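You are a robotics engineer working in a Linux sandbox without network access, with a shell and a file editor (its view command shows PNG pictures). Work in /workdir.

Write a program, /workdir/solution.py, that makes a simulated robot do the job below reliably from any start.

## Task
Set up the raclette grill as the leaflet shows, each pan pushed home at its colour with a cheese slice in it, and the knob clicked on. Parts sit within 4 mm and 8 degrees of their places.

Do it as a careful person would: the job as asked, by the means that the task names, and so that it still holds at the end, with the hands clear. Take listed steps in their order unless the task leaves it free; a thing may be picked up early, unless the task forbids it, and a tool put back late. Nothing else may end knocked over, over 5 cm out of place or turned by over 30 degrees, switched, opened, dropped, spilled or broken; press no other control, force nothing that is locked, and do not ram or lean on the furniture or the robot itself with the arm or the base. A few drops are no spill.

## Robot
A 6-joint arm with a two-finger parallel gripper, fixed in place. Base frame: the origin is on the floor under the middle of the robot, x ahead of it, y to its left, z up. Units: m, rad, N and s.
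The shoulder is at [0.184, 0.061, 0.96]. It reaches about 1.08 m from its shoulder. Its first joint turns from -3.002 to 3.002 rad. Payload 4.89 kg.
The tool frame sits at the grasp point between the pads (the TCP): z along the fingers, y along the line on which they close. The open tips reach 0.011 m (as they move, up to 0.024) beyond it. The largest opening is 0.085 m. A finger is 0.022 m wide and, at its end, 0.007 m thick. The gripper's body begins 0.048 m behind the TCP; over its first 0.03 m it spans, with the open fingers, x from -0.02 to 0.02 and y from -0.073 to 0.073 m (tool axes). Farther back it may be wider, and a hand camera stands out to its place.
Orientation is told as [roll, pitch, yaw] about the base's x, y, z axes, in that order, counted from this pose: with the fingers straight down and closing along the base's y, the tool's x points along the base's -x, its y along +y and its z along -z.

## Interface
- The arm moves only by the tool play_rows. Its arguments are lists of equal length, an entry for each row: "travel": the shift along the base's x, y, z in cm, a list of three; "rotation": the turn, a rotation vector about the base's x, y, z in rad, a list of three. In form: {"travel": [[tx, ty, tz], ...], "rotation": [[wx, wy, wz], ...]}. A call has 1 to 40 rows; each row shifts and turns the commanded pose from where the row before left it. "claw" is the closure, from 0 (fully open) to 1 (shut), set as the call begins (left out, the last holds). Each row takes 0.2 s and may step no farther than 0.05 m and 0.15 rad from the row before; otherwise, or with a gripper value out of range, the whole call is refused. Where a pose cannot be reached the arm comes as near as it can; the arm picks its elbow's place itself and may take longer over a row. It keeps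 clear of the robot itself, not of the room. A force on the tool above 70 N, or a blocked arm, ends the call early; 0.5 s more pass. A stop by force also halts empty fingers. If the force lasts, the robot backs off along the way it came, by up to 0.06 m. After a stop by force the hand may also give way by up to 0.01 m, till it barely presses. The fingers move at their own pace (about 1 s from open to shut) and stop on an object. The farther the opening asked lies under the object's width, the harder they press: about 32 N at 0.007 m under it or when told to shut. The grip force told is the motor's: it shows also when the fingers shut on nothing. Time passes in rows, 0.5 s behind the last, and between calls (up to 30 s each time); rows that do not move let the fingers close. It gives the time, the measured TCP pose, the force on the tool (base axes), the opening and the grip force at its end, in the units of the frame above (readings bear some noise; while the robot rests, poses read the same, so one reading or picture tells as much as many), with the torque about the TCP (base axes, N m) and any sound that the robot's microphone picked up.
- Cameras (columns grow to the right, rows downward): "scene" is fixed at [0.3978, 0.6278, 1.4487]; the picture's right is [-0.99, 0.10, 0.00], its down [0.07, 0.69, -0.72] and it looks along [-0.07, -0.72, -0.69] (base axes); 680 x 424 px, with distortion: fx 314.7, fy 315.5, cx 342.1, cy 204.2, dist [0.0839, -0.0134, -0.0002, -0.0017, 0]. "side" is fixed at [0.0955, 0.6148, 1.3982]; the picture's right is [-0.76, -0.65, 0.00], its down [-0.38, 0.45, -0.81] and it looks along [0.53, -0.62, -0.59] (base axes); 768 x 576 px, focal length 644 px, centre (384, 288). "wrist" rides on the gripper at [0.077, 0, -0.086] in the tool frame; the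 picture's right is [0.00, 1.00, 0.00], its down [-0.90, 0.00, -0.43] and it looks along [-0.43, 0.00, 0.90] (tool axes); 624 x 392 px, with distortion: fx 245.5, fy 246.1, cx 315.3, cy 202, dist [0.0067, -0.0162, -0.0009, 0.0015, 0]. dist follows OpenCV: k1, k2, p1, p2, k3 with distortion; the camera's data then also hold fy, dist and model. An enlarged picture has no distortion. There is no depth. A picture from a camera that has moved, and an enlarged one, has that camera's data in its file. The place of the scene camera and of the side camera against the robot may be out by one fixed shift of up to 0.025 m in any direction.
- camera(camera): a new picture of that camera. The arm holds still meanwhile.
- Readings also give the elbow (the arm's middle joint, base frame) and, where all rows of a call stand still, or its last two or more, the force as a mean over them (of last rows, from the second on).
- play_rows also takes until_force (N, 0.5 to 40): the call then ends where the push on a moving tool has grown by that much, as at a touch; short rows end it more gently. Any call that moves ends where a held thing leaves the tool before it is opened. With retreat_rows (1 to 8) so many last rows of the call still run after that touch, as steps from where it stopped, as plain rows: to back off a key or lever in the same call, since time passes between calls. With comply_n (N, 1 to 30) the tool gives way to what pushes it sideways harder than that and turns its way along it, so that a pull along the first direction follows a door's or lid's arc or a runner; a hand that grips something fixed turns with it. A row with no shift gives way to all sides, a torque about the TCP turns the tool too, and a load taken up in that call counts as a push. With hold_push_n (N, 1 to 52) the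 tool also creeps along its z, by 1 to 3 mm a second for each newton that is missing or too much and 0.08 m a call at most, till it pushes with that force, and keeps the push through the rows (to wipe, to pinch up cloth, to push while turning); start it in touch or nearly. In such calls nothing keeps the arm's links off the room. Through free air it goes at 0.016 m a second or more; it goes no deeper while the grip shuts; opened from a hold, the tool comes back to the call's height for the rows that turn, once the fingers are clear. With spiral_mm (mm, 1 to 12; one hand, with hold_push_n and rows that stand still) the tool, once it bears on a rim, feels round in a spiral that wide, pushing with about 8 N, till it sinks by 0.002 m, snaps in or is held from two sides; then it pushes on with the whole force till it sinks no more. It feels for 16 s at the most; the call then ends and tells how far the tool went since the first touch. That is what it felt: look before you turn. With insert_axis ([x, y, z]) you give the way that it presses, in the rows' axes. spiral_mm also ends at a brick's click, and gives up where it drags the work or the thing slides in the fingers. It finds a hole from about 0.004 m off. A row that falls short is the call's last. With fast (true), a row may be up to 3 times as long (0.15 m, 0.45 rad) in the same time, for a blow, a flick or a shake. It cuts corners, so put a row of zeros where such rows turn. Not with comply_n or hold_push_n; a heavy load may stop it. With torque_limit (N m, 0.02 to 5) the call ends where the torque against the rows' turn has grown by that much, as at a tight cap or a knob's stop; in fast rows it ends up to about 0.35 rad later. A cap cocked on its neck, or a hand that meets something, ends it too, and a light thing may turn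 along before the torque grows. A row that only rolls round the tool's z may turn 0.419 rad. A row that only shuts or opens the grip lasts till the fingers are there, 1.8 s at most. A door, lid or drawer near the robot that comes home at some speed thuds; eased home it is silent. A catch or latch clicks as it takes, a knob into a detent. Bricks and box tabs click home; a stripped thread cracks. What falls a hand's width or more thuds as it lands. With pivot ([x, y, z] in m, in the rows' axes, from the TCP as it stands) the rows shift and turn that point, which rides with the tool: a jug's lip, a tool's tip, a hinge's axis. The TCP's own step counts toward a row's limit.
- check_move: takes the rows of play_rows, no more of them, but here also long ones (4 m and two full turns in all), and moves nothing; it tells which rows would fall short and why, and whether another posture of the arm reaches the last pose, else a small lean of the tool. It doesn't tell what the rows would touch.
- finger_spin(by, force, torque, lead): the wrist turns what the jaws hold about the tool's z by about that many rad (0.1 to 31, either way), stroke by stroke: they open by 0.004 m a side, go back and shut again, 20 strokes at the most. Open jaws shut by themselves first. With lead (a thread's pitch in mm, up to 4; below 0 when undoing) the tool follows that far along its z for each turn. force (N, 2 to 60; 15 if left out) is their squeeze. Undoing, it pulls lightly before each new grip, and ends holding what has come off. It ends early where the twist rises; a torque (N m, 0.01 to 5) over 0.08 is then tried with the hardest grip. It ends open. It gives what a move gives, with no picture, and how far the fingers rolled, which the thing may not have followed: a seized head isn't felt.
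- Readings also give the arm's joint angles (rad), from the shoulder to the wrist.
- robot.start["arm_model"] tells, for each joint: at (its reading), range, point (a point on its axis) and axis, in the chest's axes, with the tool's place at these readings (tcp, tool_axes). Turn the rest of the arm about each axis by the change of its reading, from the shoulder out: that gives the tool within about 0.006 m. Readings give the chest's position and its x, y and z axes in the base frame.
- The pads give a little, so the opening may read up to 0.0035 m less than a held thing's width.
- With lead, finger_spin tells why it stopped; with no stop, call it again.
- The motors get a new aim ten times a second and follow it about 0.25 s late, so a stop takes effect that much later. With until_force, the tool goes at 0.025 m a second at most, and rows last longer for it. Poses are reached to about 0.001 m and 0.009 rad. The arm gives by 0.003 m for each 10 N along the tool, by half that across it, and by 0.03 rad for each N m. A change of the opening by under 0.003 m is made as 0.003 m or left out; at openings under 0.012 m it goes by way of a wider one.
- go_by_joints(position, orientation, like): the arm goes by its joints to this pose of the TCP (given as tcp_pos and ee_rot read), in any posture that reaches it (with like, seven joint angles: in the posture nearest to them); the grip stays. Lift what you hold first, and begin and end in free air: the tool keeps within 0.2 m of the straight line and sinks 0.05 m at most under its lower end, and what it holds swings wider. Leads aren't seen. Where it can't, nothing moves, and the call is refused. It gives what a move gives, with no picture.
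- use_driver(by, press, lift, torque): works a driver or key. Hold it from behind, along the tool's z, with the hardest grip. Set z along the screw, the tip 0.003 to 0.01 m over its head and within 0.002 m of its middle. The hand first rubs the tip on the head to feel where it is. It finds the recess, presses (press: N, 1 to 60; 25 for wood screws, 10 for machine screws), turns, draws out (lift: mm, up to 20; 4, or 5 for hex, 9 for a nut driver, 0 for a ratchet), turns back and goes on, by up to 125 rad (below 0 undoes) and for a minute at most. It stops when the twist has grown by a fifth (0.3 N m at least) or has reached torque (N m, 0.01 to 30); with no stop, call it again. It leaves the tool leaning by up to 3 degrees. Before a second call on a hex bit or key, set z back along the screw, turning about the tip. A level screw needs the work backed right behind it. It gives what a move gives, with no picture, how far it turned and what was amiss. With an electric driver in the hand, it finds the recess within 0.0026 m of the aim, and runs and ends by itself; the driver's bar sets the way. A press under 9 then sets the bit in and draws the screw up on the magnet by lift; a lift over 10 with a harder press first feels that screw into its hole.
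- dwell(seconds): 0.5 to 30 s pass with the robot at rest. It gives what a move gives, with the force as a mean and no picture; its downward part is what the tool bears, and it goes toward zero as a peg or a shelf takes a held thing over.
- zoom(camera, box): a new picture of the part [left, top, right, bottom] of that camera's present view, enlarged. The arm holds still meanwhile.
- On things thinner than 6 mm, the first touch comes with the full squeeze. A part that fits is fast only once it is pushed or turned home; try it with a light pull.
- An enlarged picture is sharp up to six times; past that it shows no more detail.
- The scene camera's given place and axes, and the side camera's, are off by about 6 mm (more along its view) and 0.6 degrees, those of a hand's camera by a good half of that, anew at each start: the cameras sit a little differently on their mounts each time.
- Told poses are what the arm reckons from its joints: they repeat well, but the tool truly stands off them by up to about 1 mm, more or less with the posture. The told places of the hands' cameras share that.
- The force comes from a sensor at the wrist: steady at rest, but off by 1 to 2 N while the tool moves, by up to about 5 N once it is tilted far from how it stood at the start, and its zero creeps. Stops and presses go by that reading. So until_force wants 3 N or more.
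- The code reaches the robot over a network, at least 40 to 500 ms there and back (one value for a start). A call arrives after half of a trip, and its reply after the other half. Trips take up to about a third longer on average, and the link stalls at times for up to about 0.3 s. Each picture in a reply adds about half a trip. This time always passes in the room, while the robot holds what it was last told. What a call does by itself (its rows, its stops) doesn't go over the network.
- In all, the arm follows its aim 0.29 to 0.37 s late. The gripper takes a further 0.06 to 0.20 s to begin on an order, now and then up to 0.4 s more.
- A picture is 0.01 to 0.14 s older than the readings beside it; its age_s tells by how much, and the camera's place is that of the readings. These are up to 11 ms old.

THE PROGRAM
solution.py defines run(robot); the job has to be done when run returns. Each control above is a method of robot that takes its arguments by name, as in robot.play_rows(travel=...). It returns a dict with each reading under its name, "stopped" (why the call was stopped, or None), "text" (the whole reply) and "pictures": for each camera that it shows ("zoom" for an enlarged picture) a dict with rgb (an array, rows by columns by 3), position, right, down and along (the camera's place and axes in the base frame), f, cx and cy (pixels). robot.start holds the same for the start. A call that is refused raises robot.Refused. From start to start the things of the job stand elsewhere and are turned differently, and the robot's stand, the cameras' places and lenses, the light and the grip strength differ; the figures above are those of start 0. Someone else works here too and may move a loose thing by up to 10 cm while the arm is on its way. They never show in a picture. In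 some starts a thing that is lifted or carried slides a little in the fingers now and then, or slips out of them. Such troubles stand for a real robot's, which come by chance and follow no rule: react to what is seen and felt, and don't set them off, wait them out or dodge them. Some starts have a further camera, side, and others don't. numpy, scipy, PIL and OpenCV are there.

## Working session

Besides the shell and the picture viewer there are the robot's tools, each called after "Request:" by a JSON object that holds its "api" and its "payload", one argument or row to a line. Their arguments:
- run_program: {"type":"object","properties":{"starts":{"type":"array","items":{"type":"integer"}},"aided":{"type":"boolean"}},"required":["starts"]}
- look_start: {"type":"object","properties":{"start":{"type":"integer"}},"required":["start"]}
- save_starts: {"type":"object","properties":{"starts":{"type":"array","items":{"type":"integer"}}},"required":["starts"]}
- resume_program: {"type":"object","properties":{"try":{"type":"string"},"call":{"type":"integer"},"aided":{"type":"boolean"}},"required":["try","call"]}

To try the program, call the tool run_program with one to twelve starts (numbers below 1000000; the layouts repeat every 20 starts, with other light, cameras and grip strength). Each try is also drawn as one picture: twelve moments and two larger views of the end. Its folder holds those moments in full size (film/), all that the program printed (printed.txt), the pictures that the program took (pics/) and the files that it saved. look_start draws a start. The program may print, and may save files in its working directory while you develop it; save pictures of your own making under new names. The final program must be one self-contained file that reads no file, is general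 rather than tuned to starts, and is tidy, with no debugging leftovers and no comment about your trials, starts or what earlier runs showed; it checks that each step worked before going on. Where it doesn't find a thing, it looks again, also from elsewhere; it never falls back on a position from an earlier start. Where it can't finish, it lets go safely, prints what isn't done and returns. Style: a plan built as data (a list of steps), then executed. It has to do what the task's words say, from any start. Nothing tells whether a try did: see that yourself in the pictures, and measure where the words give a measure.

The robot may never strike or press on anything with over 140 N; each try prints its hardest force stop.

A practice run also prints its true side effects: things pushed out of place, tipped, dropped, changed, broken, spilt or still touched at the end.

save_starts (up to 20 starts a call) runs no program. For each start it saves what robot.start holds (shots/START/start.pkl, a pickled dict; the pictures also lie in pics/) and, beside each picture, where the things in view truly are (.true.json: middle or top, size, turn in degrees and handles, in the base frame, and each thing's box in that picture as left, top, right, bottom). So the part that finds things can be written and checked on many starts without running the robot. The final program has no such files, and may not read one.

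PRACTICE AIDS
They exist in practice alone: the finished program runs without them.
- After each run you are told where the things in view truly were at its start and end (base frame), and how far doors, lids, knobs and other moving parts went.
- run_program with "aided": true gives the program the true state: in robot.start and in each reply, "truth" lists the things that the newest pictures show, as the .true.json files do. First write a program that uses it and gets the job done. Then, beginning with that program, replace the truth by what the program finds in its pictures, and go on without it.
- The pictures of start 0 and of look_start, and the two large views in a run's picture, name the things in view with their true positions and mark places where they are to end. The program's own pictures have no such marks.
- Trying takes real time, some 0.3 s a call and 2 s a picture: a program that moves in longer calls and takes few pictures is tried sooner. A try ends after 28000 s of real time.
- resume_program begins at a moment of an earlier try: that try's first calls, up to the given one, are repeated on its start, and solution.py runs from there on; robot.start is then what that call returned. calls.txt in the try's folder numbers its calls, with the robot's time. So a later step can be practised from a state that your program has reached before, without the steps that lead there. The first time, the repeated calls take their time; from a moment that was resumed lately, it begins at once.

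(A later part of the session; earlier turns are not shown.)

```bash
cd /workdir; grep -v '^$' runs/017_start6/printed.txt | cut -c1-190 | head -150
```

```text
    fit survey grill v[2, 3, 4] sup 0.74 d [ 0. -0.  0.] [ 0. -0. -0.] err [0.2 0.  0.1] yaw -0.0 tilt 0.0/0
mount [ 0.1 -4.1 -0.3] [ 0.3 -0.2 -0.1] grill [676.2  43.  740.1] -89.0 trays [(array([699., 362., 740.]), np.float64(-0.0)), (array([ 698., -282.,  740.]), np.float64(-0.1))]
  stock red pan [580. 325. 755.] 0 err [ 0.4 -0.4  0.1] yaw -0.1 tilt 0.0/0
  stock yellow pan [660. 325. 755.] 0 err [0.6 0.6 0.1] yaw -0.4 tilt 0.0/0
  stock green pan [739. 324. 755.] -1 err [0.9 0.4 0.2] yaw -0.6 tilt 0.0/0
  stock blue pan [818. 324. 755.] -1 err [0.9 0.2 0.2] yaw -0.7 tilt 0.0/0
  stock pancake plate [ 612. -251.  760.] -90 err [ 0.9 -0.6  0.4] yaw -0.1 tilt 0.0/0
  stock ribbed plate [ 748. -250.  760.] -90 err [ 0.5 -0.2  0.1] yaw -0.1 tilt 0.0/0
  stock cheese slice [664. 447. 771.] 90 err [1.3 0.2 0.1] yaw 0.3 tilt 90.0/90
  stock cheese slice [735. 447. 771.] 90 err [1.5 0.1 0.1] yaw 0.2 tilt 90.0/90
  stock cheese slice [594. 447. 771.] 90 err [ 1.1 -0.1  0.2] yaw -0.1 tilt 90.0/90
  stock cheese slice [805. 447. 771.] 90 err [ 1.8 -0.   0.1] yaw 0.2 tilt 90.0/90
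  stock scraper [ 593. -373.  802.] 90 err [-0.6 -0.5  0.1] yaw -0.1 tilt 0.0/1
  stock scraper [ 649. -373.  802.] 90 err [-1.  -0.3  0.1] yaw -0.1 tilt 0.0/1
  stock scraper [ 761. -374.  802.] 90 err [-0.5 -0.6  0.1] yaw -0.1 tilt 0.0/1
  stock scraper [ 705. -374.  802.] 90 err [-0.8 -0.6  0.1] yaw -0.1 tilt 0.0/1
  stock knob [ 824. -371.  756.] 0 err [ 1.4 -1.1  0.1] yaw -0.5 tilt 0.0/0
[52s] lay a slice in the blue pan try 1
    choose 0 pick [794. 447. 800.   0.   0. -30.] put [819. 378. 788.  89.  -0.  35.] 16
    fit fetch slice v[9] sup 0.93 d [-0.8 -0.2 -0. ] [ 0.  -0.  -0.2] err [ 1.  -0.2  0.1] yaw 0.0 tilt 90.0/90
    move 5/8N free short [0.5 0.7 0.5] F [0.7, 0.1, -0.5] op 47.7 g 0.1
    fit put blue v[10] sup 0.89 d [-0.2 -0.6  0. ] [-0. -0.  0.] err [ 0.7 -0.4  0.3] yaw -0.7 tilt 0.0/0
    fit in_hand slice v[11] sup 0.74 d [-0.7  0.   0.7] [-0.  1. -0.] err [ 0.1 -0.8 -0.8] yaw 0.3 tilt 24.0/25
    fit study blue v[12, 13] sup 0.79 d [-0.5  0.6  0.4] [ 0.  -0.   0.2] err [0.2 0.3 0.7] yaw -0.5 tilt 0.0/0
    fit study slice v[12, 13] sup 0.82 d [ 1.2  1.2 -0.4] [ 0.5 -0.7 -0.2] err [ 0.7 -0.2  0.3] yaw 0.3 tilt 0.9/0
    DONE [ 1.2  1.3 -0.4] [ 0.6 -0.7 -0.2]
[141s] push the blue pan home try 1
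To push the blue pan home: there is no way to grip the blue pan.
    UNDONE [-382.2  181.8  -13.5] [ 0.  -0.  88.5]
[144s] push the blue pan home try 2
    fit study blue v[14, 15] sup 0.82 d [ 0.3 -0.1 -0.3] [ 0.  -0.   0.1] err [0.5 0.1 0.4] yaw -0.4 tilt 0.0/0
    fit study slice v[14, 15] sup 0.86 d [0.1 0.1 0.1] [-0.3 -0.5 -0.1] err [ 0.9 -0.2  0.1] yaw 0.3 tilt 1.2/0
To push the blue pan home: there is no way to grip the blue pan.
    UNDONE [-382.1  182.1  -13.8] [ 0.  -0.  88.6]
[162s] push the blue pan home try 3
    fit study blue v[16, 17] sup 0.83 d [-0.1  0.3 -0.3] [ 0. -0.  0.] err [0.4 0.4 0.1] yaw -0.4 tilt 0.0/0
    fit study slice v[16, 17] sup 0.85 d [-0.1  0.   0.1] [-0.1 -0.   0. ] err [ 0.8  0.1 -0. ] yaw 0.3 tilt 1.2/0
To push the blue pan home: there is no way to grip the blue pan.
    UNDONE [-382.4  182.   -14. ] [ 0.  -0.  88.6]
[181s] push the blue pan home try 4
    fit study blue v[18, 19] sup 0.82 d [-0. -0.  0.] [ 0. -0.  0.] err [0.3 0.4 0.1] yaw -0.3 tilt 0.0/0
    fit study slice v[18, 19] sup 0.87 d [-0.  -0.   0.1] [-0. -0. -0.] err [0.7 0.  0.1] yaw 0.3 tilt 1.2/0
To push the blue pan home: there is no way to grip the blue pan.
    UNDONE [-382.4  182.   -14. ] [ 0.   0.  88.7]
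[199s] push the blue pan home try 5
    fit study blue v[20, 21] sup 0.81 d [ 0.1 -0.1  0.1] [ 0. -0. -0.] err [0.5 0.3 0.3] yaw -0.4 tilt 0.0/0
    fit study slice v[20, 21] sup 0.85 d [ 0.1  0.  -0.1] [0.1 0.1 0. ] err [ 0.9 -0.1  0.1] yaw 0.3 tilt 1.2/0
To push the blue pan home: there is no way to grip the blue pan.
    UNDONE [-382.2  182.1  -13.9] [ 0.   0.  88.6]
[218s] push the blue pan home try 6
    fit study blue v[22, 23] sup 0.82 d [-0.2 -0.1 -0.1] [ 0. -0. -0.] err [0.3 0.1 0.2] yaw -0.4 tilt 0.0/0
    fit study slice v[22, 23] sup 0.84 d [ 0.   0.1 -0.1] [-0.1 -0.   0. ] err [ 0.8 -0.1 -0.1] yaw 0.3 tilt 1.2/0
To push the blue pan home: there is no way to grip the blue pan.
    UNDONE [-382.1  181.9  -14. ] [ 0.   0.  88.6]
[236s] lay a slice in the green pan try 1
    choose 0 pick [724. 447. 800.   0.   0. -30.] put [758. 359. 788.  -1.   0.  35.] 16
    fit fetch slice v[24] sup 0.92 d [-0.8 -0.  -0.1] [ 0.  -0.  -0.2] err [0.7 0.  0. ] yaw -0.0 tilt 90.0/90
    move 5/8N free short [0.1 0.  0. ] F [1.1, 0.1, -0.9] op 47.7 g 0.5
To lay a slice in the green pan: there is no clear way.
    fit in_hand slice v[25] sup 0.69 d [-0.9 -0.1  0.7] [0.  0.8 0.1] err [ 1.5  0.4 -0.3] yaw -0.0 tilt 89.1/90
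    UNDONE [-1.9 87.1 21.3] [  0.2 -89.5   0.7]
[265s] lay a slice in the green pan try 2
    fit study slice v[26, 27] sup 0.90 d [-1.3  0.5 -0.4] [ 0.  -0.   0.3] err [-0.1  0.3  0.1] yaw 0.3 tilt 89.5/90
    choose 0 pick [723. 447. 801.   0.  -0. -29.] put [739. 379. 788.  89.  -0.  35.] 16
    fit fetch slice v[28] sup 0.91 d [ 0.5  0.  -0.1] [ 0.  -0.  -0.4] err [ 0.4  0.3 -0. ] yaw -0.1 tilt 89.5/90
    move 5/8N free short [ 0.8 -0.7  0.2] F [0.6, -0.3, -0.9] op 47.7 g 1.0
    fit put green v[29] sup 0.91 d [-0.4 -0.9 -0. ] [-0.  -0.   0.1] err [ 0.5 -0.5  0.2] yaw -0.5 tilt 0.0/0
    fit in_hand slice v[30] sup 0.74 d [-0.9 -0.   1.2] [0.  0.9 0. ] err [ 0.1 -0.6 -1.3] yaw 0.1 tilt 23.8/25
    fit study green v[31, 32] sup 0.78 d [-0.5  0.9  0.2] [-0.  -0.   0.1] err [0.  0.4 0.3] yaw -0.4 tilt 0.0/0
    fit study slice v[31, 32] sup 0.82 d [ 0.8  1.4 -0.6] [ 0.5 -0.7 -0.2] err [ 0.1  0.1 -0.2] yaw -0.6 tilt 0.9/0
    DONE [ 0.9  1.5 -0.6] [ 0.5 -0.7 -0.2]
[333s] push the green pan home try 1
    choose 0 pick [738. 275. 775.  90.  -0.  14.] put [592.   7. 789.   1.   0.  14.] 16
    fit fetch green v[33] sup 0.89 d [ 0.  -0.5  0.1] [ 0.  -0.   0.3] err [ 0.1 -0.1  0.4] yaw -0.1 tilt 0.0/0
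    move 5/8N free short [ 0.1 -0.1 -0.6] F [0.2, -0.1, -2.0] op 15.9 g 34.7
    fit put grill v[34] sup 0.86 d [0. 0. 0.] [ 0. -0. -0.] err [0.2 0.  0.1] yaw -0.0 tilt 0.0/0
    fit in_hand green v[35] sup 0.65 d [-0.8 -0.  -0.1] [0.  0.2 0. ] err [-0.  -0.1  0.5] yaw -0.5 tilt 0.3/0
    move 1/4N free short [-0.4 -0.6  0. ] F [-0.8, 0.6, -1.1] op 15.9 g 34.3
    fit study grill v[36, 37] sup 0.78 d [ 0.1  0.1 -0. ] [ 0.  -0.   0.1] err [0.3 0.1 0.1] yaw 0.1 tilt 0.0/0
    fit study green v[36, 37] sup 0.64 d [ 1.  -0.3 -0.4] [-0.  -0.2  0.4] err [ 1.  -0.3 -0.3] yaw 0.5 tilt 0.2/0
    fit study slice v[36, 37] sup 0.78 d [-0.8  0.4  0.8] [ 0.4  0.2 -0.2] err [1.  0.2 0. ] yaw 0.0 tilt 0.6/0
    DONE [ 0.3  1.  -0.4] [ 0.2 -0.   0.4]
[393s] lay a slice in the yellow pan try 1
    choose 0 pick [654. 447. 800.   0.   0. -30.] put [679. 360. 788.  -0.   0.  35.] 16
    fit fetch slice v[38] sup 0.92 d [-0.4  0.1 -0. ] [ 0.  -0.  -0.3] err [1.  0.3 0.1] yaw -0.0 tilt 90.0/90
      ! 412s stopped stopped in row 1: the held thing left the tool; the commanded pose is now the measured one [653.6 446.9 799.5]
    move 5/8N free short [-0.1  0.2 -0.1] F [1.2, -0.5, -0.9] op 48.1 g 0.5
    fit put yellow v[39] sup 0.89 d [-1.1 -0.2  0. ] [-0.   0.   0.1] err [-0.4  0.4  0.1] yaw -0.3 tilt 0.0/0
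    fit in_hand slice v[40] sup 0.87 d [-1.1 -0.   1.3] [ 0.   1.6 -0.1] err [-0.3 -0.1 -0.9] yaw -0.1 tilt 23.4/25
    fit study yellow v[41, 42] sup 0.71 d [0.6 0.2 0.2] [ 0.  -0.  -0.1] err [0.2 0.6 0.3] yaw -0.4 tilt 0.0/0
    fit study slice v[41, 42] sup 0.87 d [ 0.3 -0.1 -0.1] [-0.8 -0.6  1.3] err [0.6 0.8 0.2] yaw -0.0 tilt 1.0/0
    DONE [ 0.3 -0.1 -0.1] [-0.8 -0.6  1.3]
[446s] push the yellow pan home try 1
    choose 0 pick [659. 275. 775.  90.  -0.  14.] put [591.  76. 789.   1.   0.  14.] 16
    fit fetch yellow v[43] sup 0.87 d [-0.  -0.3  0.1] [ 0.  -0.   0.3] err [0.1 0.2 0.4] yaw -0.1 tilt 0.0/0
    move 5/8N free short [-0.4 -0.7 -0.6] F [0.6, -0.1, -1.4] op 15.9 g 35.2
    fit put grill v[44] sup 0.86 d [0. 0. 0.] [ 0. -0.  0.] err [0.3 0.1 0.1] yaw 0.1 tilt 0.0/0
    FAIL in_hand yellow v[45] sup 0.40(max 0.49) d [0. 0. 0.] [-0. -0.  0.] err [-0.7 -0.1 -0. ] yaw 0.3 tilt 0.3/0
To push the yellow pan home: the yellow pan is not in the fingers as it should be.
    FAIL in_hand yellow v[46] sup 0.40(max 0.51) d [0. 0. 0.] [-0. -0.  0.] err [-0.7 -0.1 -0. ] yaw 0.3 tilt 0.3/0
    move 2/4N TOUCH short [-0.2  0.   2. ] F [0.0, 0.4, -0.6] op 15.9 g 34.6
    UNDONE [-247.3   23.9  -11. ] [ 0.6  0.8 88.7]
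[493s] push the yellow pan home try 2
    fit study yellow v[47, 48] sup 0.58->0.67#5 d [ 0.4  0.5 -3.1] [-1.1 -0.9 -0.4] err [0.4 0.  0. ] yaw -0.6 tilt 0.8/0
    fit study slice v[47, 48] sup 0.90 d [-0.5 -0.3  0.6] [0.2 0.4 0.1] err [ 0.6 -0.1  0.4] yaw -0.2 tilt 1.2/0
    choose 0 pick [659. 276. 775.  89.  -1.  14.] put [591.  76. 789.   1.   0.  14.] 16
    fit fetch yellow v[49] sup 0.87 d [-0.1 -0.2  0.1] [0.  0.  0.4] err [ 0.4 -0.1  0.1] yaw -0.3 tilt 0.8/0
    move 5/8N free short [0.1 0.1 0.1] F [0.0, 0.6, -2.0] op 15.9 g 34.6
    fit put grill v[50] sup 0.86 d [0. 0. 0.] [ 0. -0.  0.] err [0.3 0.1 0.1] yaw 0.1 tilt 0.0/0
    FAIL in_hand yellow v[51] sup 0.54(max 0.54) d [0. 0. 0.] [ 0. -0. -0.] err [ 0.6 -0.1  0.7] yaw 0.1 tilt 0.1/1
To push the yellow pan home: the yellow pan is not in the fingers as it should be.
    FAIL in_hand yellow v[52] sup 0.52(max 0.52) d [0. 0. 0.] [ 0. -0. -0.] err [ 0.5 -0.1  0.7] yaw 0.1 tilt 0.1/1
    UNDONE [-247.9   24.6  -13.8] [ 0.4 -0.4 88.9]
[557s] push the yellow pan home try 3
    fit study yellow v[53, 54] sup 0.67 d [ 0.5  0.2 -0.2] [-0.  -0.  -0.4] err [1.2 0.5 0.1] yaw -0.4 tilt 0.6/0
    fit study slice v[53, 54] sup 0.90 d [-0.1  0.1 -0.2] [-0.2  0.   0.1] err [0.2 0.5 0.5] yaw 0.1 tilt 1.0/0
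    choose 0 pick [660. 276. 775.  89.  -1.  14.] put [591.  76. 789.   1.   0.  14.] 16
    fit fetch yellow v[55] sup 0.88 d [-0.1 -0.6  0.1] [0.  0.  0.3] err [ 1.1 -0.   0.2] yaw -0.2 tilt 0.6/0
    move 5/8N free short [-0.2  0.  -0.1] F [0.2, 0.2, -2.2] op 15.9 g 34.6
    fit put grill v[56] sup 0.86 d [0. 0. 0.] [ 0. -0.  0.] err [0.3 0.1 0.1] yaw 0.1 tilt 0.0/0
    FAIL in_hand yellow v[57] sup 0.45(max 0.45) d [0. 0. 0.] [-0.  0.  0.] err [-0.5 -0.1 -0.3] yaw 0.0 tilt 0.1/1
To push the yellow pan home: the yellow pan is not in the fingers as it should be.
    FAIL in_hand yellow v[58] sup 0.48(max 0.48) d [0. 0. 0.] [-0. -0.  0.] err [-0.5 -0.1 -0.4] yaw 0.0 tilt 0.1/1
    UNDONE [-247.1   24.8  -14. ] [ 0.7 -0.2 88.7]
[619s] push the yellow pan home try 4
    fit study yellow v[59, 60] sup 0.64 d [ 0.5  0.2 -0.1] [-0.  -0.  -0.2] err [ 0.4 -0.4  0.1] yaw -0.5 tilt 0.6/0
    fit study slice v[59, 60] sup 0.88 d [ 0.1  0.1 -0.3] [-0.4 -0.1 -0.1] err [ 0.5 -0.3  0.4] yaw -0.1 tilt 1.2/0
    choose 0 pick [660. 275. 775.  89.  -1.  14.] put [591.  76. 789.   1.   0.  14.] 16
    fit fetch yellow v[61] sup 0.88 d [-0.  -0.2  0. ] [-0.   0.   0.2] err [ 0.4 -0.6  0.1] yaw -0.3 tilt 0.6/0
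    move 5/8N free short [ 0.6 -0.2 -0. ] F [-0.5, 0.1, -2.9] op 15.9 g 34.7
    fit put grill v[62] sup 0.86 d [0. 0. 0.] [ 0. -0.  0.] err [0.3 0.1 0.1] yaw 0.1 tilt 0.0/0
    FAIL in_hand yellow v[63] sup 0.53(max 0.53) d [0. 0. 0.] [ 0.  0. -0.] err [-0.2 -0.5  4.5] yaw -0.0 tilt 0.1/5
To push the yellow pan home: the yellow pan is not in the fingers as it should be.
    FAIL in_hand yellow v[64] sup 0.52(max 0.52) d [0. 0. 0.] [ 0.  0. -0.] err [-0.2 -0.5  4.5] yaw -0.0 tilt 0.1/5
    move 2/4N TOUCH short [-0.5  0.6  5.9] F [0.0, -0.6, -2.1] op 15.9 g 34.5
    UNDONE [-247.9   24.8   -7.7] [ 0.8  0.3 88.6]
[682s] push the yellow pan home try 5
    fit study yellow v[65, 66] sup 0.37->0.67#5 d [ 0.6 -0.4 -6.1] [-0.5 -0.3 -0.4] err [ 0.4 -0.2  0.3] yaw -0.7 tilt 0.6/0
    fit study slice v[65, 66] sup 0.89 d [-0.2  0.   0. ] [0.2 0.3 0.2] err [ 0.5 -0.1  0.5] yaw -0.1 tilt 0.9/0
    choose 0 pick [660. 276. 775.  89.  -1.  14.] put [591.  76. 789.   1.   0.  14.] 16
    fit fetch yellow v[67] sup 0.88 d [ 0.2 -0.3  0. ] [-0.   0.   0.2] err [ 0.7 -0.5  0.3] yaw -0.5 tilt 0.6/0
    move 5/8N free short [ 0.6  0.5 -0.2] F [-0.2, -0.3, -2.6] op 15.9 g 34.6
    fit put grill v[68] sup 0.86 d [0. 0. 0.] [ 0. -0.  0.] err [0.3 0.1 0.1] yaw 0.1 tilt 0.0/0
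    FAIL in_hand yellow v[69] sup 0.45(max 0.47) d [0. 0. 0.] [ 0.  0. -0.] err [-0.1  0.2  0.2] yaw 0.1 tilt 0.2/1
To push the yellow pan home: the yellow pan is not in the fingers as it should be.
    FAIL in_hand yellow v[70] sup 0.44(max 0.47) d [0. 0. 0.] [-0. -0.  0.] err [-0.1  0.2  0.2] yaw 0.1 tilt 0.2/1
    UNDONE [-247.2   25.3  -13.5] [ 0.8 -0.3 88.6]
[746s] push the yellow pan home try 6
    fit study yellow v[71, 72] sup 0.62 d [ 0.2 -0.  -0. ] [-0.   0.  -0.4] err [ 0.6 -0.5  0.6] yaw -0.7 tilt 0.7/0
    fit study slice v[71, 72] sup 0.87 d [-0.2  0.2 -0.3] [-0.4 -0.4  0.2] err [ 0.5 -0.2  0.7] yaw 0.1 tilt 1.5/0
```

```bash
cd /workdir; grep -v '^$' runs/017_start6/printed.txt | cut -c1-210 | sed -n '151,330p' | grep -v "fit study\|fit fetch" | cut -c1-230 | head -120
```

```text
    choose 0 pick [660. 275. 775.  89.  -1.  14.] put [591.  76. 789.   1.   0.  14.] 16
    move 5/8N free short [ 0.4 -0.3  0.3] F [-0.3, -0.5, -2.2] op 15.9 g 35.2
      ! 787s stopped stopped in row 23: the held thing left the tool; the commanded pose is now the measured on [492.7 173.3 801.1]
To push the yellow pan home: stopped in row 23: the held thing left the tool; the commanded pose is now the measured one.
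    UNDONE [-99.3 -96.   12.1] [0.1 0.4 0. ]
[791s] lay a slice in the red pan try 1
    choose 0 pick [583. 447. 801.  -0.  -0. -30.] put [599. 360. 788.  -0.   0.  35.] 16
    FAIL fetch slice v[74] sup 0.02(max 0.02) d [0. 0. 0.] [-0.  0. -0.] err [44.1 36.9  0.2] yaw -7.1 tilt 90.0/90
To lay a slice in the red pan: the cheese slice is not where it was.
    UNDONE [17.4 87.  21.2] [ -0. -90.  -0.]
[802s] lay a slice in the red pan try 2
    FAIL study slice v[75, 76] sup 0.01(max 0.03) d [0. 0. 0.] [-0.  0. -0.] err [44.1 36.9  0.2] yaw -7.1 tilt 90.0/90
    candidates cheese slice v[77, 78] [(np.float64(0.79), [547.0, 409.0, 771.0], 90), (np.float64(0.78), [547.0, 409.0, 771.0], 90), (np.float64(0.4), [550.0, 387.0, 771.0], 90)] truth [([0.55, 0.41, 0.771], -8
    choose 0 pick [540. 409. 800.   7.   0. -30.] put [599. 360. 788.  -0.   0.  35.] 16
    move 5/8N free short [ 0.   0.1 -0.8] F [0.2, -0.1, -2.0] op 46.6 g 1.1
    FAIL put red v[82] sup 0.34(max 0.34) d [0. 0. 0.] [0. 0. 0.] err [40.4 48.6  0.1] yaw 10.9 tilt 0.0/4
To lay a slice in the red pan: the red pan is not where it was.
    fit in_hand slice v[83] sup 0.66 d [-0.3 -0.2  0.4] [0.2 0.4 0. ] err [-0.3 -0.3  0.1] yaw 0.1 tilt 24.6/25
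    UNDONE [-33.5  49.   20.7] [-5.7 89.7  5.4]
[884s] lay a slice in the red pan try 3
    FAIL study red v[84, 85] sup 0.03(max 0.04) d [0. 0. 0.] [0. 0. 0.] err [40.4 48.6  0.1] yaw 10.9 tilt 0.0/4
    candidates red pan v[86, 87] [(np.float64(0.48), [541.0, 279.0, 746.0], 0), (np.float64(0.47), [541.0, 279.0, 746.0], 0), (np.float64(0.42), [542.0, 281.0, 740.0], 0)] truth [([0.54, 0.276, 0.755], -11.0, 4
    FAIL study red v[88, 89] sup 0.37(max 0.52) d [0. 0. 0.] [ 0. -0. -0.] err [ 0.6  2.5 -0. ] yaw -1.4 tilt 0.0/4
    FAIL study red v[90, 91] sup 0.36(max 0.51) d [0. 0. 0.] [-0.  0. -0.] err [ 0.5  2.6 -0.1] yaw -1.5 tilt 0.0/4
    candidates red pan v[92, 93] [(np.float64(0.48), [540.0, 277.0, 746.0], 0), (np.float64(0.48), [540.0, 278.0, 746.0], 0), (np.float64(0.48), [540.0, 277.0, 746.0], 0)] truth [([0.54, 0.276, 0.755], -11.0, 4
    FAIL study red v[94, 95] sup 0.38(max 0.52) d [0. 0. 0.] [ 0.  0. -0.] err [0.3 1.2 0.1] yaw -1.9 tilt 0.0/4
    FAIL study red v[96, 97] sup 0.37(max 0.52) d [0. 0. 0.] [0. 0. 0.] err [ 0.4  1.5 -0. ] yaw -1.9 tilt 0.0/4
    candidates red pan v[98, 99] [] truth [([0.54, 0.276, 0.755], -11.0, 4)]
    candidates red pan v[100, 101] [(np.float64(0.49), [541.0, 279.0, 746.0], 0), (np.float64(0.49), [541.0, 279.0, 746.0], 0), (np.float64(0.26), [539.0, 279.0, 740.0], 0)] truth [([0.54, 0.276, 0.755], -11.0,
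    FAIL study red v[102, 103] sup 0.36(max 0.51) d [0. 0. 0.] [-0. -0. -0.] err [0.9 3.4 0.1] yaw -1.4 tilt 0.0/4
    FAIL study red v[104, 105] sup 0.37(max 0.52) d [0. 0. 0.] [-0.  0.  0.] err [0.9 3.4 0.1] yaw -1.4 tilt 0.0/4
    candidates red pan v[106, 107] [] truth [([0.54, 0.276, 0.755], -11.0, 4)]
    candidates red pan v[108, 109] [] truth [([0.54, 0.276, 0.755], -11.0, 4)]
    candidates red pan v[110, 111] [] truth [([0.54, 0.276, 0.755], -11.0, 4)]
    candidates red pan v[112, 113] [(np.float64(0.17), [652.0, -65.0, 819.0], 0), (np.float64(0.11), [706.0, -65.0, 819.0], 0)] truth [([0.54, 0.276, 0.755], -11.0, 4)]
    candidates red pan v[114, 115] [(np.float64(0.19), [698.0, -67.0, 819.0], 0), (np.float64(0.03), [743.0, -126.0, 740.0], 0), (np.float64(0.0), [738.0, -66.0, 740.0], 0)] truth [([0.54, 0.276, 0.755], -11.0,
    candidates red pan v[116, 117] [] truth [([0.54, 0.276, 0.755], -11.0, 4)]
    candidates red pan v[118, 119] [] truth [([0.54, 0.276, 0.755], -11.0, 4)]
    candidates red pan v[120, 121] [(np.float64(0.21), [638.0, -550.0, 740.0], 0), (np.float64(0.2), [694.0, -549.0, 740.0], 0), (np.float64(0.19), [651.0, -551.0, 740.0], 0)] truth [([0.54, 0.276, 0.755], -11.
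    candidates red pan v[122, 123] [(np.float64(0.22), [754.0, -551.0, 740.0], 0), (np.float64(0.2), [773.0, -551.0, 740.0], 0), (np.float64(0.19), [745.0, -551.0, 740.0], 0)] truth [([0.54, 0.276, 0.755], -11.
To lay a slice in the red pan: the red pan is not to be seen.
[1175s] lay a slice in the red pan try 4
    candidates red pan v[124, 125] [] truth [([0.54, 0.276, 0.755], -11.0, 4)]
    candidates red pan v[126, 127] [] truth [([0.54, 0.276, 0.755], -11.0, 4)]
    candidates red pan v[128, 129] [(np.float64(0.48), [540.0, 277.0, 746.0], 0), (np.float64(0.47), [540.0, 277.0, 746.0], 0), (np.float64(0.47), [540.0, 277.0, 746.0], 0)] truth [([0.54, 0.276, 0.755], -11.0,
    FAIL study red v[130, 131] sup 0.38(max 0.51) d [0. 0. 0.] [ 0. -0.  0.] err [0.4 1.2 0.1] yaw -1.9 tilt 0.0/4
    FAIL study red v[132, 133] sup 0.36(max 0.51) d [0. 0. 0.] [0. 0. 0.] err [ 0.5  1.5 -0. ] yaw -1.9 tilt 0.0/4
    candidates red pan v[134, 135] [] truth [([0.54, 0.276, 0.755], -11.0, 4)]
    candidates red pan v[136, 137] [(np.float64(0.48), [541.0, 279.0, 746.0], 0), (np.float64(0.48), [541.0, 279.0, 746.0], 0), (np.float64(0.27), [538.0, 262.0, 740.0], 0)] truth [([0.54, 0.276, 0.755], -11.0,
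    FAIL study red v[138, 139] sup 0.38(max 0.49) d [0. 0. 0.] [ 0. -0.  0.] err [0.6 3.3 0.1] yaw -1.5 tilt 0.0/4
    FAIL study red v[140, 141] sup 0.38(max 0.51) d [0. 0. 0.] [0. 0. 0.] err [0.6 3.3 0.1] yaw -1.5 tilt 0.0/4
    candidates red pan v[142, 143] [(np.float64(0.3), [650.0, 152.0, 819.0], 0), (np.float64(0.29), [651.0, 153.0, 819.0], 0), (np.float64(0.2), [650.0, 165.0, 819.0], 0)] truth [([0.54, 0.276, 0.755], -11.0, 4
    candidates red pan v[144, 145] [(np.float64(0.17), [653.0, -65.0, 819.0], 0), (np.float64(0.11), [706.0, -65.0, 819.0], 0)] truth [([0.54, 0.276, 0.755], -11.0, 4)]
    candidates red pan v[146, 147] [(np.float64(0.2), [695.0, 67.0, 819.0], 0), (np.float64(0.19), [698.0, -67.0, 819.0], 0), (np.float64(0.03), [742.0, -126.0, 740.0], 0)] truth [([0.54, 0.276, 0.755], -11.0, 
    candidates red pan v[148, 149] [] truth [([0.54, 0.276, 0.755], -11.0, 4)]
    candidates red pan v[150, 151] [] truth [([0.54, 0.276, 0.755], -11.0, 4)]
    candidates red pan v[152, 153] [(np.float64(0.21), [633.0, -550.0, 740.0], 0), (np.float64(0.21), [639.0, -550.0, 740.0], 0), (np.float64(0.19), [691.0, -549.0, 740.0], 0)] truth [([0.54, 0.276, 0.755], -11
    candidates red pan v[154, 155] [(np.float64(0.22), [754.0, -551.0, 740.0], 0), (np.float64(0.18), [804.0, -550.0, 740.0], 0), (np.float64(0.18), [760.0, -550.0, 740.0], 0)] truth [([0.54, 0.276, 0.755], -11
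To lay a slice in the red pan: the red pan is not to be seen.
[1405s] lay a slice in the red pan try 5
    candidates red pan v[156, 157] [] truth [([0.54, 0.276, 0.755], -11.0, 4)]
    candidates red pan v[158, 159] [] truth [([0.54, 0.276, 0.755], -11.0, 4)]
    candidates red pan v[160, 161] [(np.float64(0.49), [540.0, 277.0, 746.0], 0), (np.float64(0.48), [540.0, 277.0, 746.0], 0), (np.float64(0.48), [540.0, 277.0, 746.0], 0)] truth [([0.54, 0.276, 0.755], -11.0,
    FAIL study red v[162, 163] sup 0.37(max 0.51) d [0. 0. 0.] [-0.  0. -0.] err [0.4 0.8 0.1] yaw -1.7 tilt 0.0/4
    FAIL study red v[164, 165] sup 0.38(max 0.52) d [0. 0. 0.] [ 0. -0. -0.] err [ 0.5  1.4 -0. ] yaw -1.8 tilt 0.0/4
    candidates red pan v[166, 167] [] truth [([0.54, 0.276, 0.755], -11.0, 4)]
    candidates red pan v[168, 169] [(np.float64(0.48), [541.0, 279.0, 746.0], 0), (np.float64(0.48), [541.0, 279.0, 746.0], 0), (np.float64(0.31), [540.0, 278.0, 740.0], 0)] truth [([0.54, 0.276, 0.755], -11.0,
    FAIL study red v[170, 171] sup 0.37(max 0.51) d [0. 0. 0.] [ 0.  0. -0.] err [0.6 3.2 0.2] yaw -1.4 tilt 0.0/4
    FAIL study red v[172, 173] sup 0.38(max 0.53) d [0. 0. 0.] [ 0. -0. -0.] err [0.6 3.2 0.1] yaw -1.4 tilt 0.0/4
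    candidates red pan v[174, 175] [(np.float64(0.28), [652.0, 153.0, 819.0], 0), (np.float64(0.19), [650.0, 163.0, 819.0], 0)] truth [([0.54, 0.276, 0.755], -11.0, 4)]
    candidates red pan v[176, 177] [(np.float64(0.15), [657.0, -59.0, 819.0], 0), (np.float64(0.1), [706.0, -66.0, 819.0], 0)] truth [([0.54, 0.276, 0.755], -11.0, 4)]
    candidates red pan v[178, 179] [(np.float64(0.19), [698.0, -67.0, 819.0], 0), (np.float64(0.05), [744.0, -126.0, 740.0], 0)] truth [([0.54, 0.276, 0.755], -11.0, 4)]
    candidates red pan v[180, 181] [] truth [([0.54, 0.276, 0.755], -11.0, 4)]
    candidates red pan v[182, 183] [] truth [([0.54, 0.276, 0.755], -11.0, 4)]
    candidates red pan v[184, 185] [(np.float64(0.22), [634.0, -550.0, 740.0], 0), (np.float64(0.2), [644.0, -550.0, 740.0], 0), (np.float64(0.2), [694.0, -549.0, 740.0], 0)] truth [([0.54, 0.276, 0.755], -11.0
    candidates red pan v[186, 187] [(np.float64(0.21), [748.0, -551.0, 740.0], 0), (np.float64(0.2), [746.0, -551.0, 740.0], 0), (np.float64(0.19), [773.0, -551.0, 740.0], 0)] truth [([0.54, 0.276, 0.755], -11.
To lay a slice in the red pan: the red pan is not to be seen.
[1636s] lay a slice in the red pan try 6
    candidates red pan v[188, 189] [] truth [([0.54, 0.276, 0.755], -11.0, 4)]
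    candidates red pan v[190, 191] [] truth [([0.54, 0.276, 0.755], -11.0, 4)]
    candidates red pan v[192, 193] [(np.float64(0.48), [540.0, 278.0, 746.0], 0), (np.float64(0.47), [540.0, 277.0, 746.0], 0), (np.float64(0.47), [540.0, 277.0, 746.0], 0)] truth [([0.54, 0.276, 0.755], -11.0,
    FAIL study red v[194, 195] sup 0.36(max 0.51) d [0. 0. 0.] [-0.  0.  0.] err [ 0.4  1.7 -0.1] yaw -1.9 tilt 0.0/4
    FAIL study red v[196, 197] sup 0.38(max 0.50) d [0. 0. 0.] [ 0.  0. -0.] err [ 0.3  1.4 -0. ] yaw -1.9 tilt 0.0/4
    candidates red pan v[198, 199] [] truth [([0.54, 0.276, 0.755], -11.0, 4)]
    candidates red pan v[200, 201] [(np.float64(0.49), [541.0, 279.0, 746.0], 0), (np.float64(0.49), [541.0, 279.0, 746.0], 0), (np.float64(0.27), [538.0, 262.0, 740.0], 0)] truth [([0.54, 0.276, 0.755], -11.0,
    FAIL study red v[202, 203] sup 0.37(max 0.51) d [0. 0. 0.] [-0.  0.  0.] err [0.7 3.3 0.1] yaw -1.5 tilt 0.0/4
    FAIL study red v[204, 205] sup 0.36(max 0.50) d [0. 0. 0.] [ 0.  0. -0.] err [0.6 3.3 0.2] yaw -1.4 tilt 0.0/4
    candidates red pan v[206, 207] [(np.float64(0.19), [651.0, 164.0, 819.0], 0)] truth [([0.54, 0.276, 0.755], -11.0, 4)]
    candidates red pan v[208, 209] [(np.float64(0.1), [706.0, -71.0, 819.0], 0)] truth [([0.54, 0.276, 0.755], -11.0, 4)]
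    candidates red pan v[210, 211] [(np.float64(0.49), [739.0, -66.0, 740.0], 0), (np.float64(0.19), [699.0, -67.0, 819.0], 0), (np.float64(0.03), [742.0, -126.0, 740.0], 0)] truth [([0.54, 0.276, 0.755], -11.0
    FAIL study red v[212, 213] sup 0.00(max 0.42) d [0. 0. 0.] [0. 0. 0.] err [ 198.7 -341.9   -5.9] yaw 12.0 tilt 0.0/4
    candidates red pan v[214, 215] [] truth [([0.54, 0.276, 0.755], -11.0, 4)]
    candidates red pan v[216, 217] [] truth [([0.54, 0.276, 0.755], -11.0, 4)]
    candidates red pan v[218, 219] [(np.float64(0.21), [639.0, -550.0, 740.0], 0), (np.float64(0.2), [648.0, -551.0, 740.0], 0), (np.float64(0.19), [692.0, -549.0, 740.0], 0)] truth [([0.54, 0.276, 0.755], -11.
    candidates red pan v[220, 221] [(np.float64(0.22), [752.0, -551.0, 740.0], 0), (np.float64(0.19), [747.0, -551.0, 740.0], 0), (np.float64(0.19), [789.0, -551.0, 740.0], 0)] truth [([0.54, 0.276, 0.755], -11
To lay a slice in the red pan: the red pan is not to be seen.
[1882s] push the red pan home try 1
    candidates red pan v[222, 223] [] truth [([0.54, 0.276, 0.755], -11.0, 4)]
    candidates red pan v[224, 225] [] truth [([0.54, 0.276, 0.755], -11.0, 4)]
    candidates red pan v[226, 227] [(np.float64(0.48), [540.0, 277.0, 746.0], 0), (np.float64(0.47), [540.0, 277.0, 746.0], 0), (np.float64(0.45), [540.0, 277.0, 746.0], 0)] truth [([0.54, 0.276, 0.755], -11.0,
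    FAIL study red v[228, 229] sup 0.38(max 0.51) d [0. 0. 0.] [-0.  0.  0.] err [0.2 0.6 0.1] yaw -1.7 tilt 0.0/4
    FAIL study red v[230, 231] sup 0.37(max 0.51) d [0. 0. 0.] [ 0.  0. -0.] err [0.1 1.1 0. ] yaw -2.0 tilt 0.0/4
    candidates red pan v[232, 233] [] truth [([0.54, 0.276, 0.755], -11.0, 4)]
    candidates red pan v[234, 235] [(np.float64(0.49), [541.0, 279.0, 746.0], 0), (np.float64(0.49), [541.0, 279.0, 746.0], 0), (np.float64(0.28), [539.0, 264.0, 740.0], 0)] truth [([0.54, 0.276, 0.755], -11.0,
    FAIL study red v[236, 237] sup 0.36(max 0.52) d [0. 0. 0.] [-0.  0.  0.] err [0.8 3.1 0.2] yaw -1.5 tilt 0.0/4
    FAIL study red v[238, 239] sup 0.37(max 0.52) d [0. 0. 0.] [-0.  0.  0.] err [0.8 3.1 0.2] yaw -1.5 tilt 0.0/4
    candidates red pan v[240, 241] [(np.float64(0.28), [651.0, 153.0, 818.0], 0), (np.float64(0.22), [694.0, 152.0, 819.0], 0)] truth [([0.54, 0.276, 0.755], -11.0, 4)]
    candidates red pan v[242, 243] [(np.float64(0.12), [637.0, -57.0, 819.0], 0), (np.float64(0.09), [706.0, -65.0, 819.0], 0)] truth [([0.54, 0.276, 0.755], -11.0, 4)]
    candidates red pan v[244, 245] [(np.float64(0.2), [698.0, -67.0, 819.0], 0), (np.float64(0.04), [744.0, -126.0, 740.0], 0), (np.float64(0.0), [738.0, -66.0, 740.0], 0)] truth [([0.54, 0.276, 0.755], -11.0, 
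    candidates red pan v[246, 247] [] truth [([0.54, 0.276, 0.755], -11.0, 4)]
    candidates red pan v[248, 249] [] truth [([0.54, 0.276, 0.755], -11.0, 4)]
    candidates red pan v[250, 251] [(np.float64(0.21), [635.0, -550.0, 740.0], 0), (np.float64(0.2), [644.0, -549.0, 740.0], 0), (np.float64(0.19), [679.0, -549.0, 740.0], 0)] truth [([0.54, 0.276, 0.755], -11.
    candidates red pan v[252, 253] [(np.float64(0.22), [754.0, -551.0, 740.0], 0), (np.float64(0.2), [747.0, -551.0, 740.0], 0), (np.float64(0.17), [760.0, -550.0, 740.0], 0)] truth [([0.54, 0.276, 0.755], -11.
To push the red pan home: the red pan is not to be seen.
[2116s] push the red pan home try 2
    candidates red pan v[254, 255] [] truth [([0.54, 0.276, 0.755], -11.0, 4)]
    candidates red pan v[256, 257] [] truth [([0.54, 0.276, 0.755], -11.0, 4)]
    candidates red pan v[258, 259] [(np.float64(0.47), [540.0, 277.0, 746.0], 0), (np.float64(0.47), [540.0, 277.0, 746.0], 0), (np.float64(0.46), [540.0, 277.0, 746.0], 0)] truth [([0.54, 0.276, 0.755], -11.0,
    FAIL study red v[260, 261] sup 0.38(max 0.53) d [0. 0. 0.] [ 0. -0. -0.] err [0.3 0.8 0.1] yaw -1.7 tilt 0.0/4
    FAIL study red v[262, 263] sup 0.37(max 0.51) d [0. 0. 0.] [-0.  0.  0.] err [0.4 1.2 0. ] yaw -1.9 tilt 0.0/4
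```

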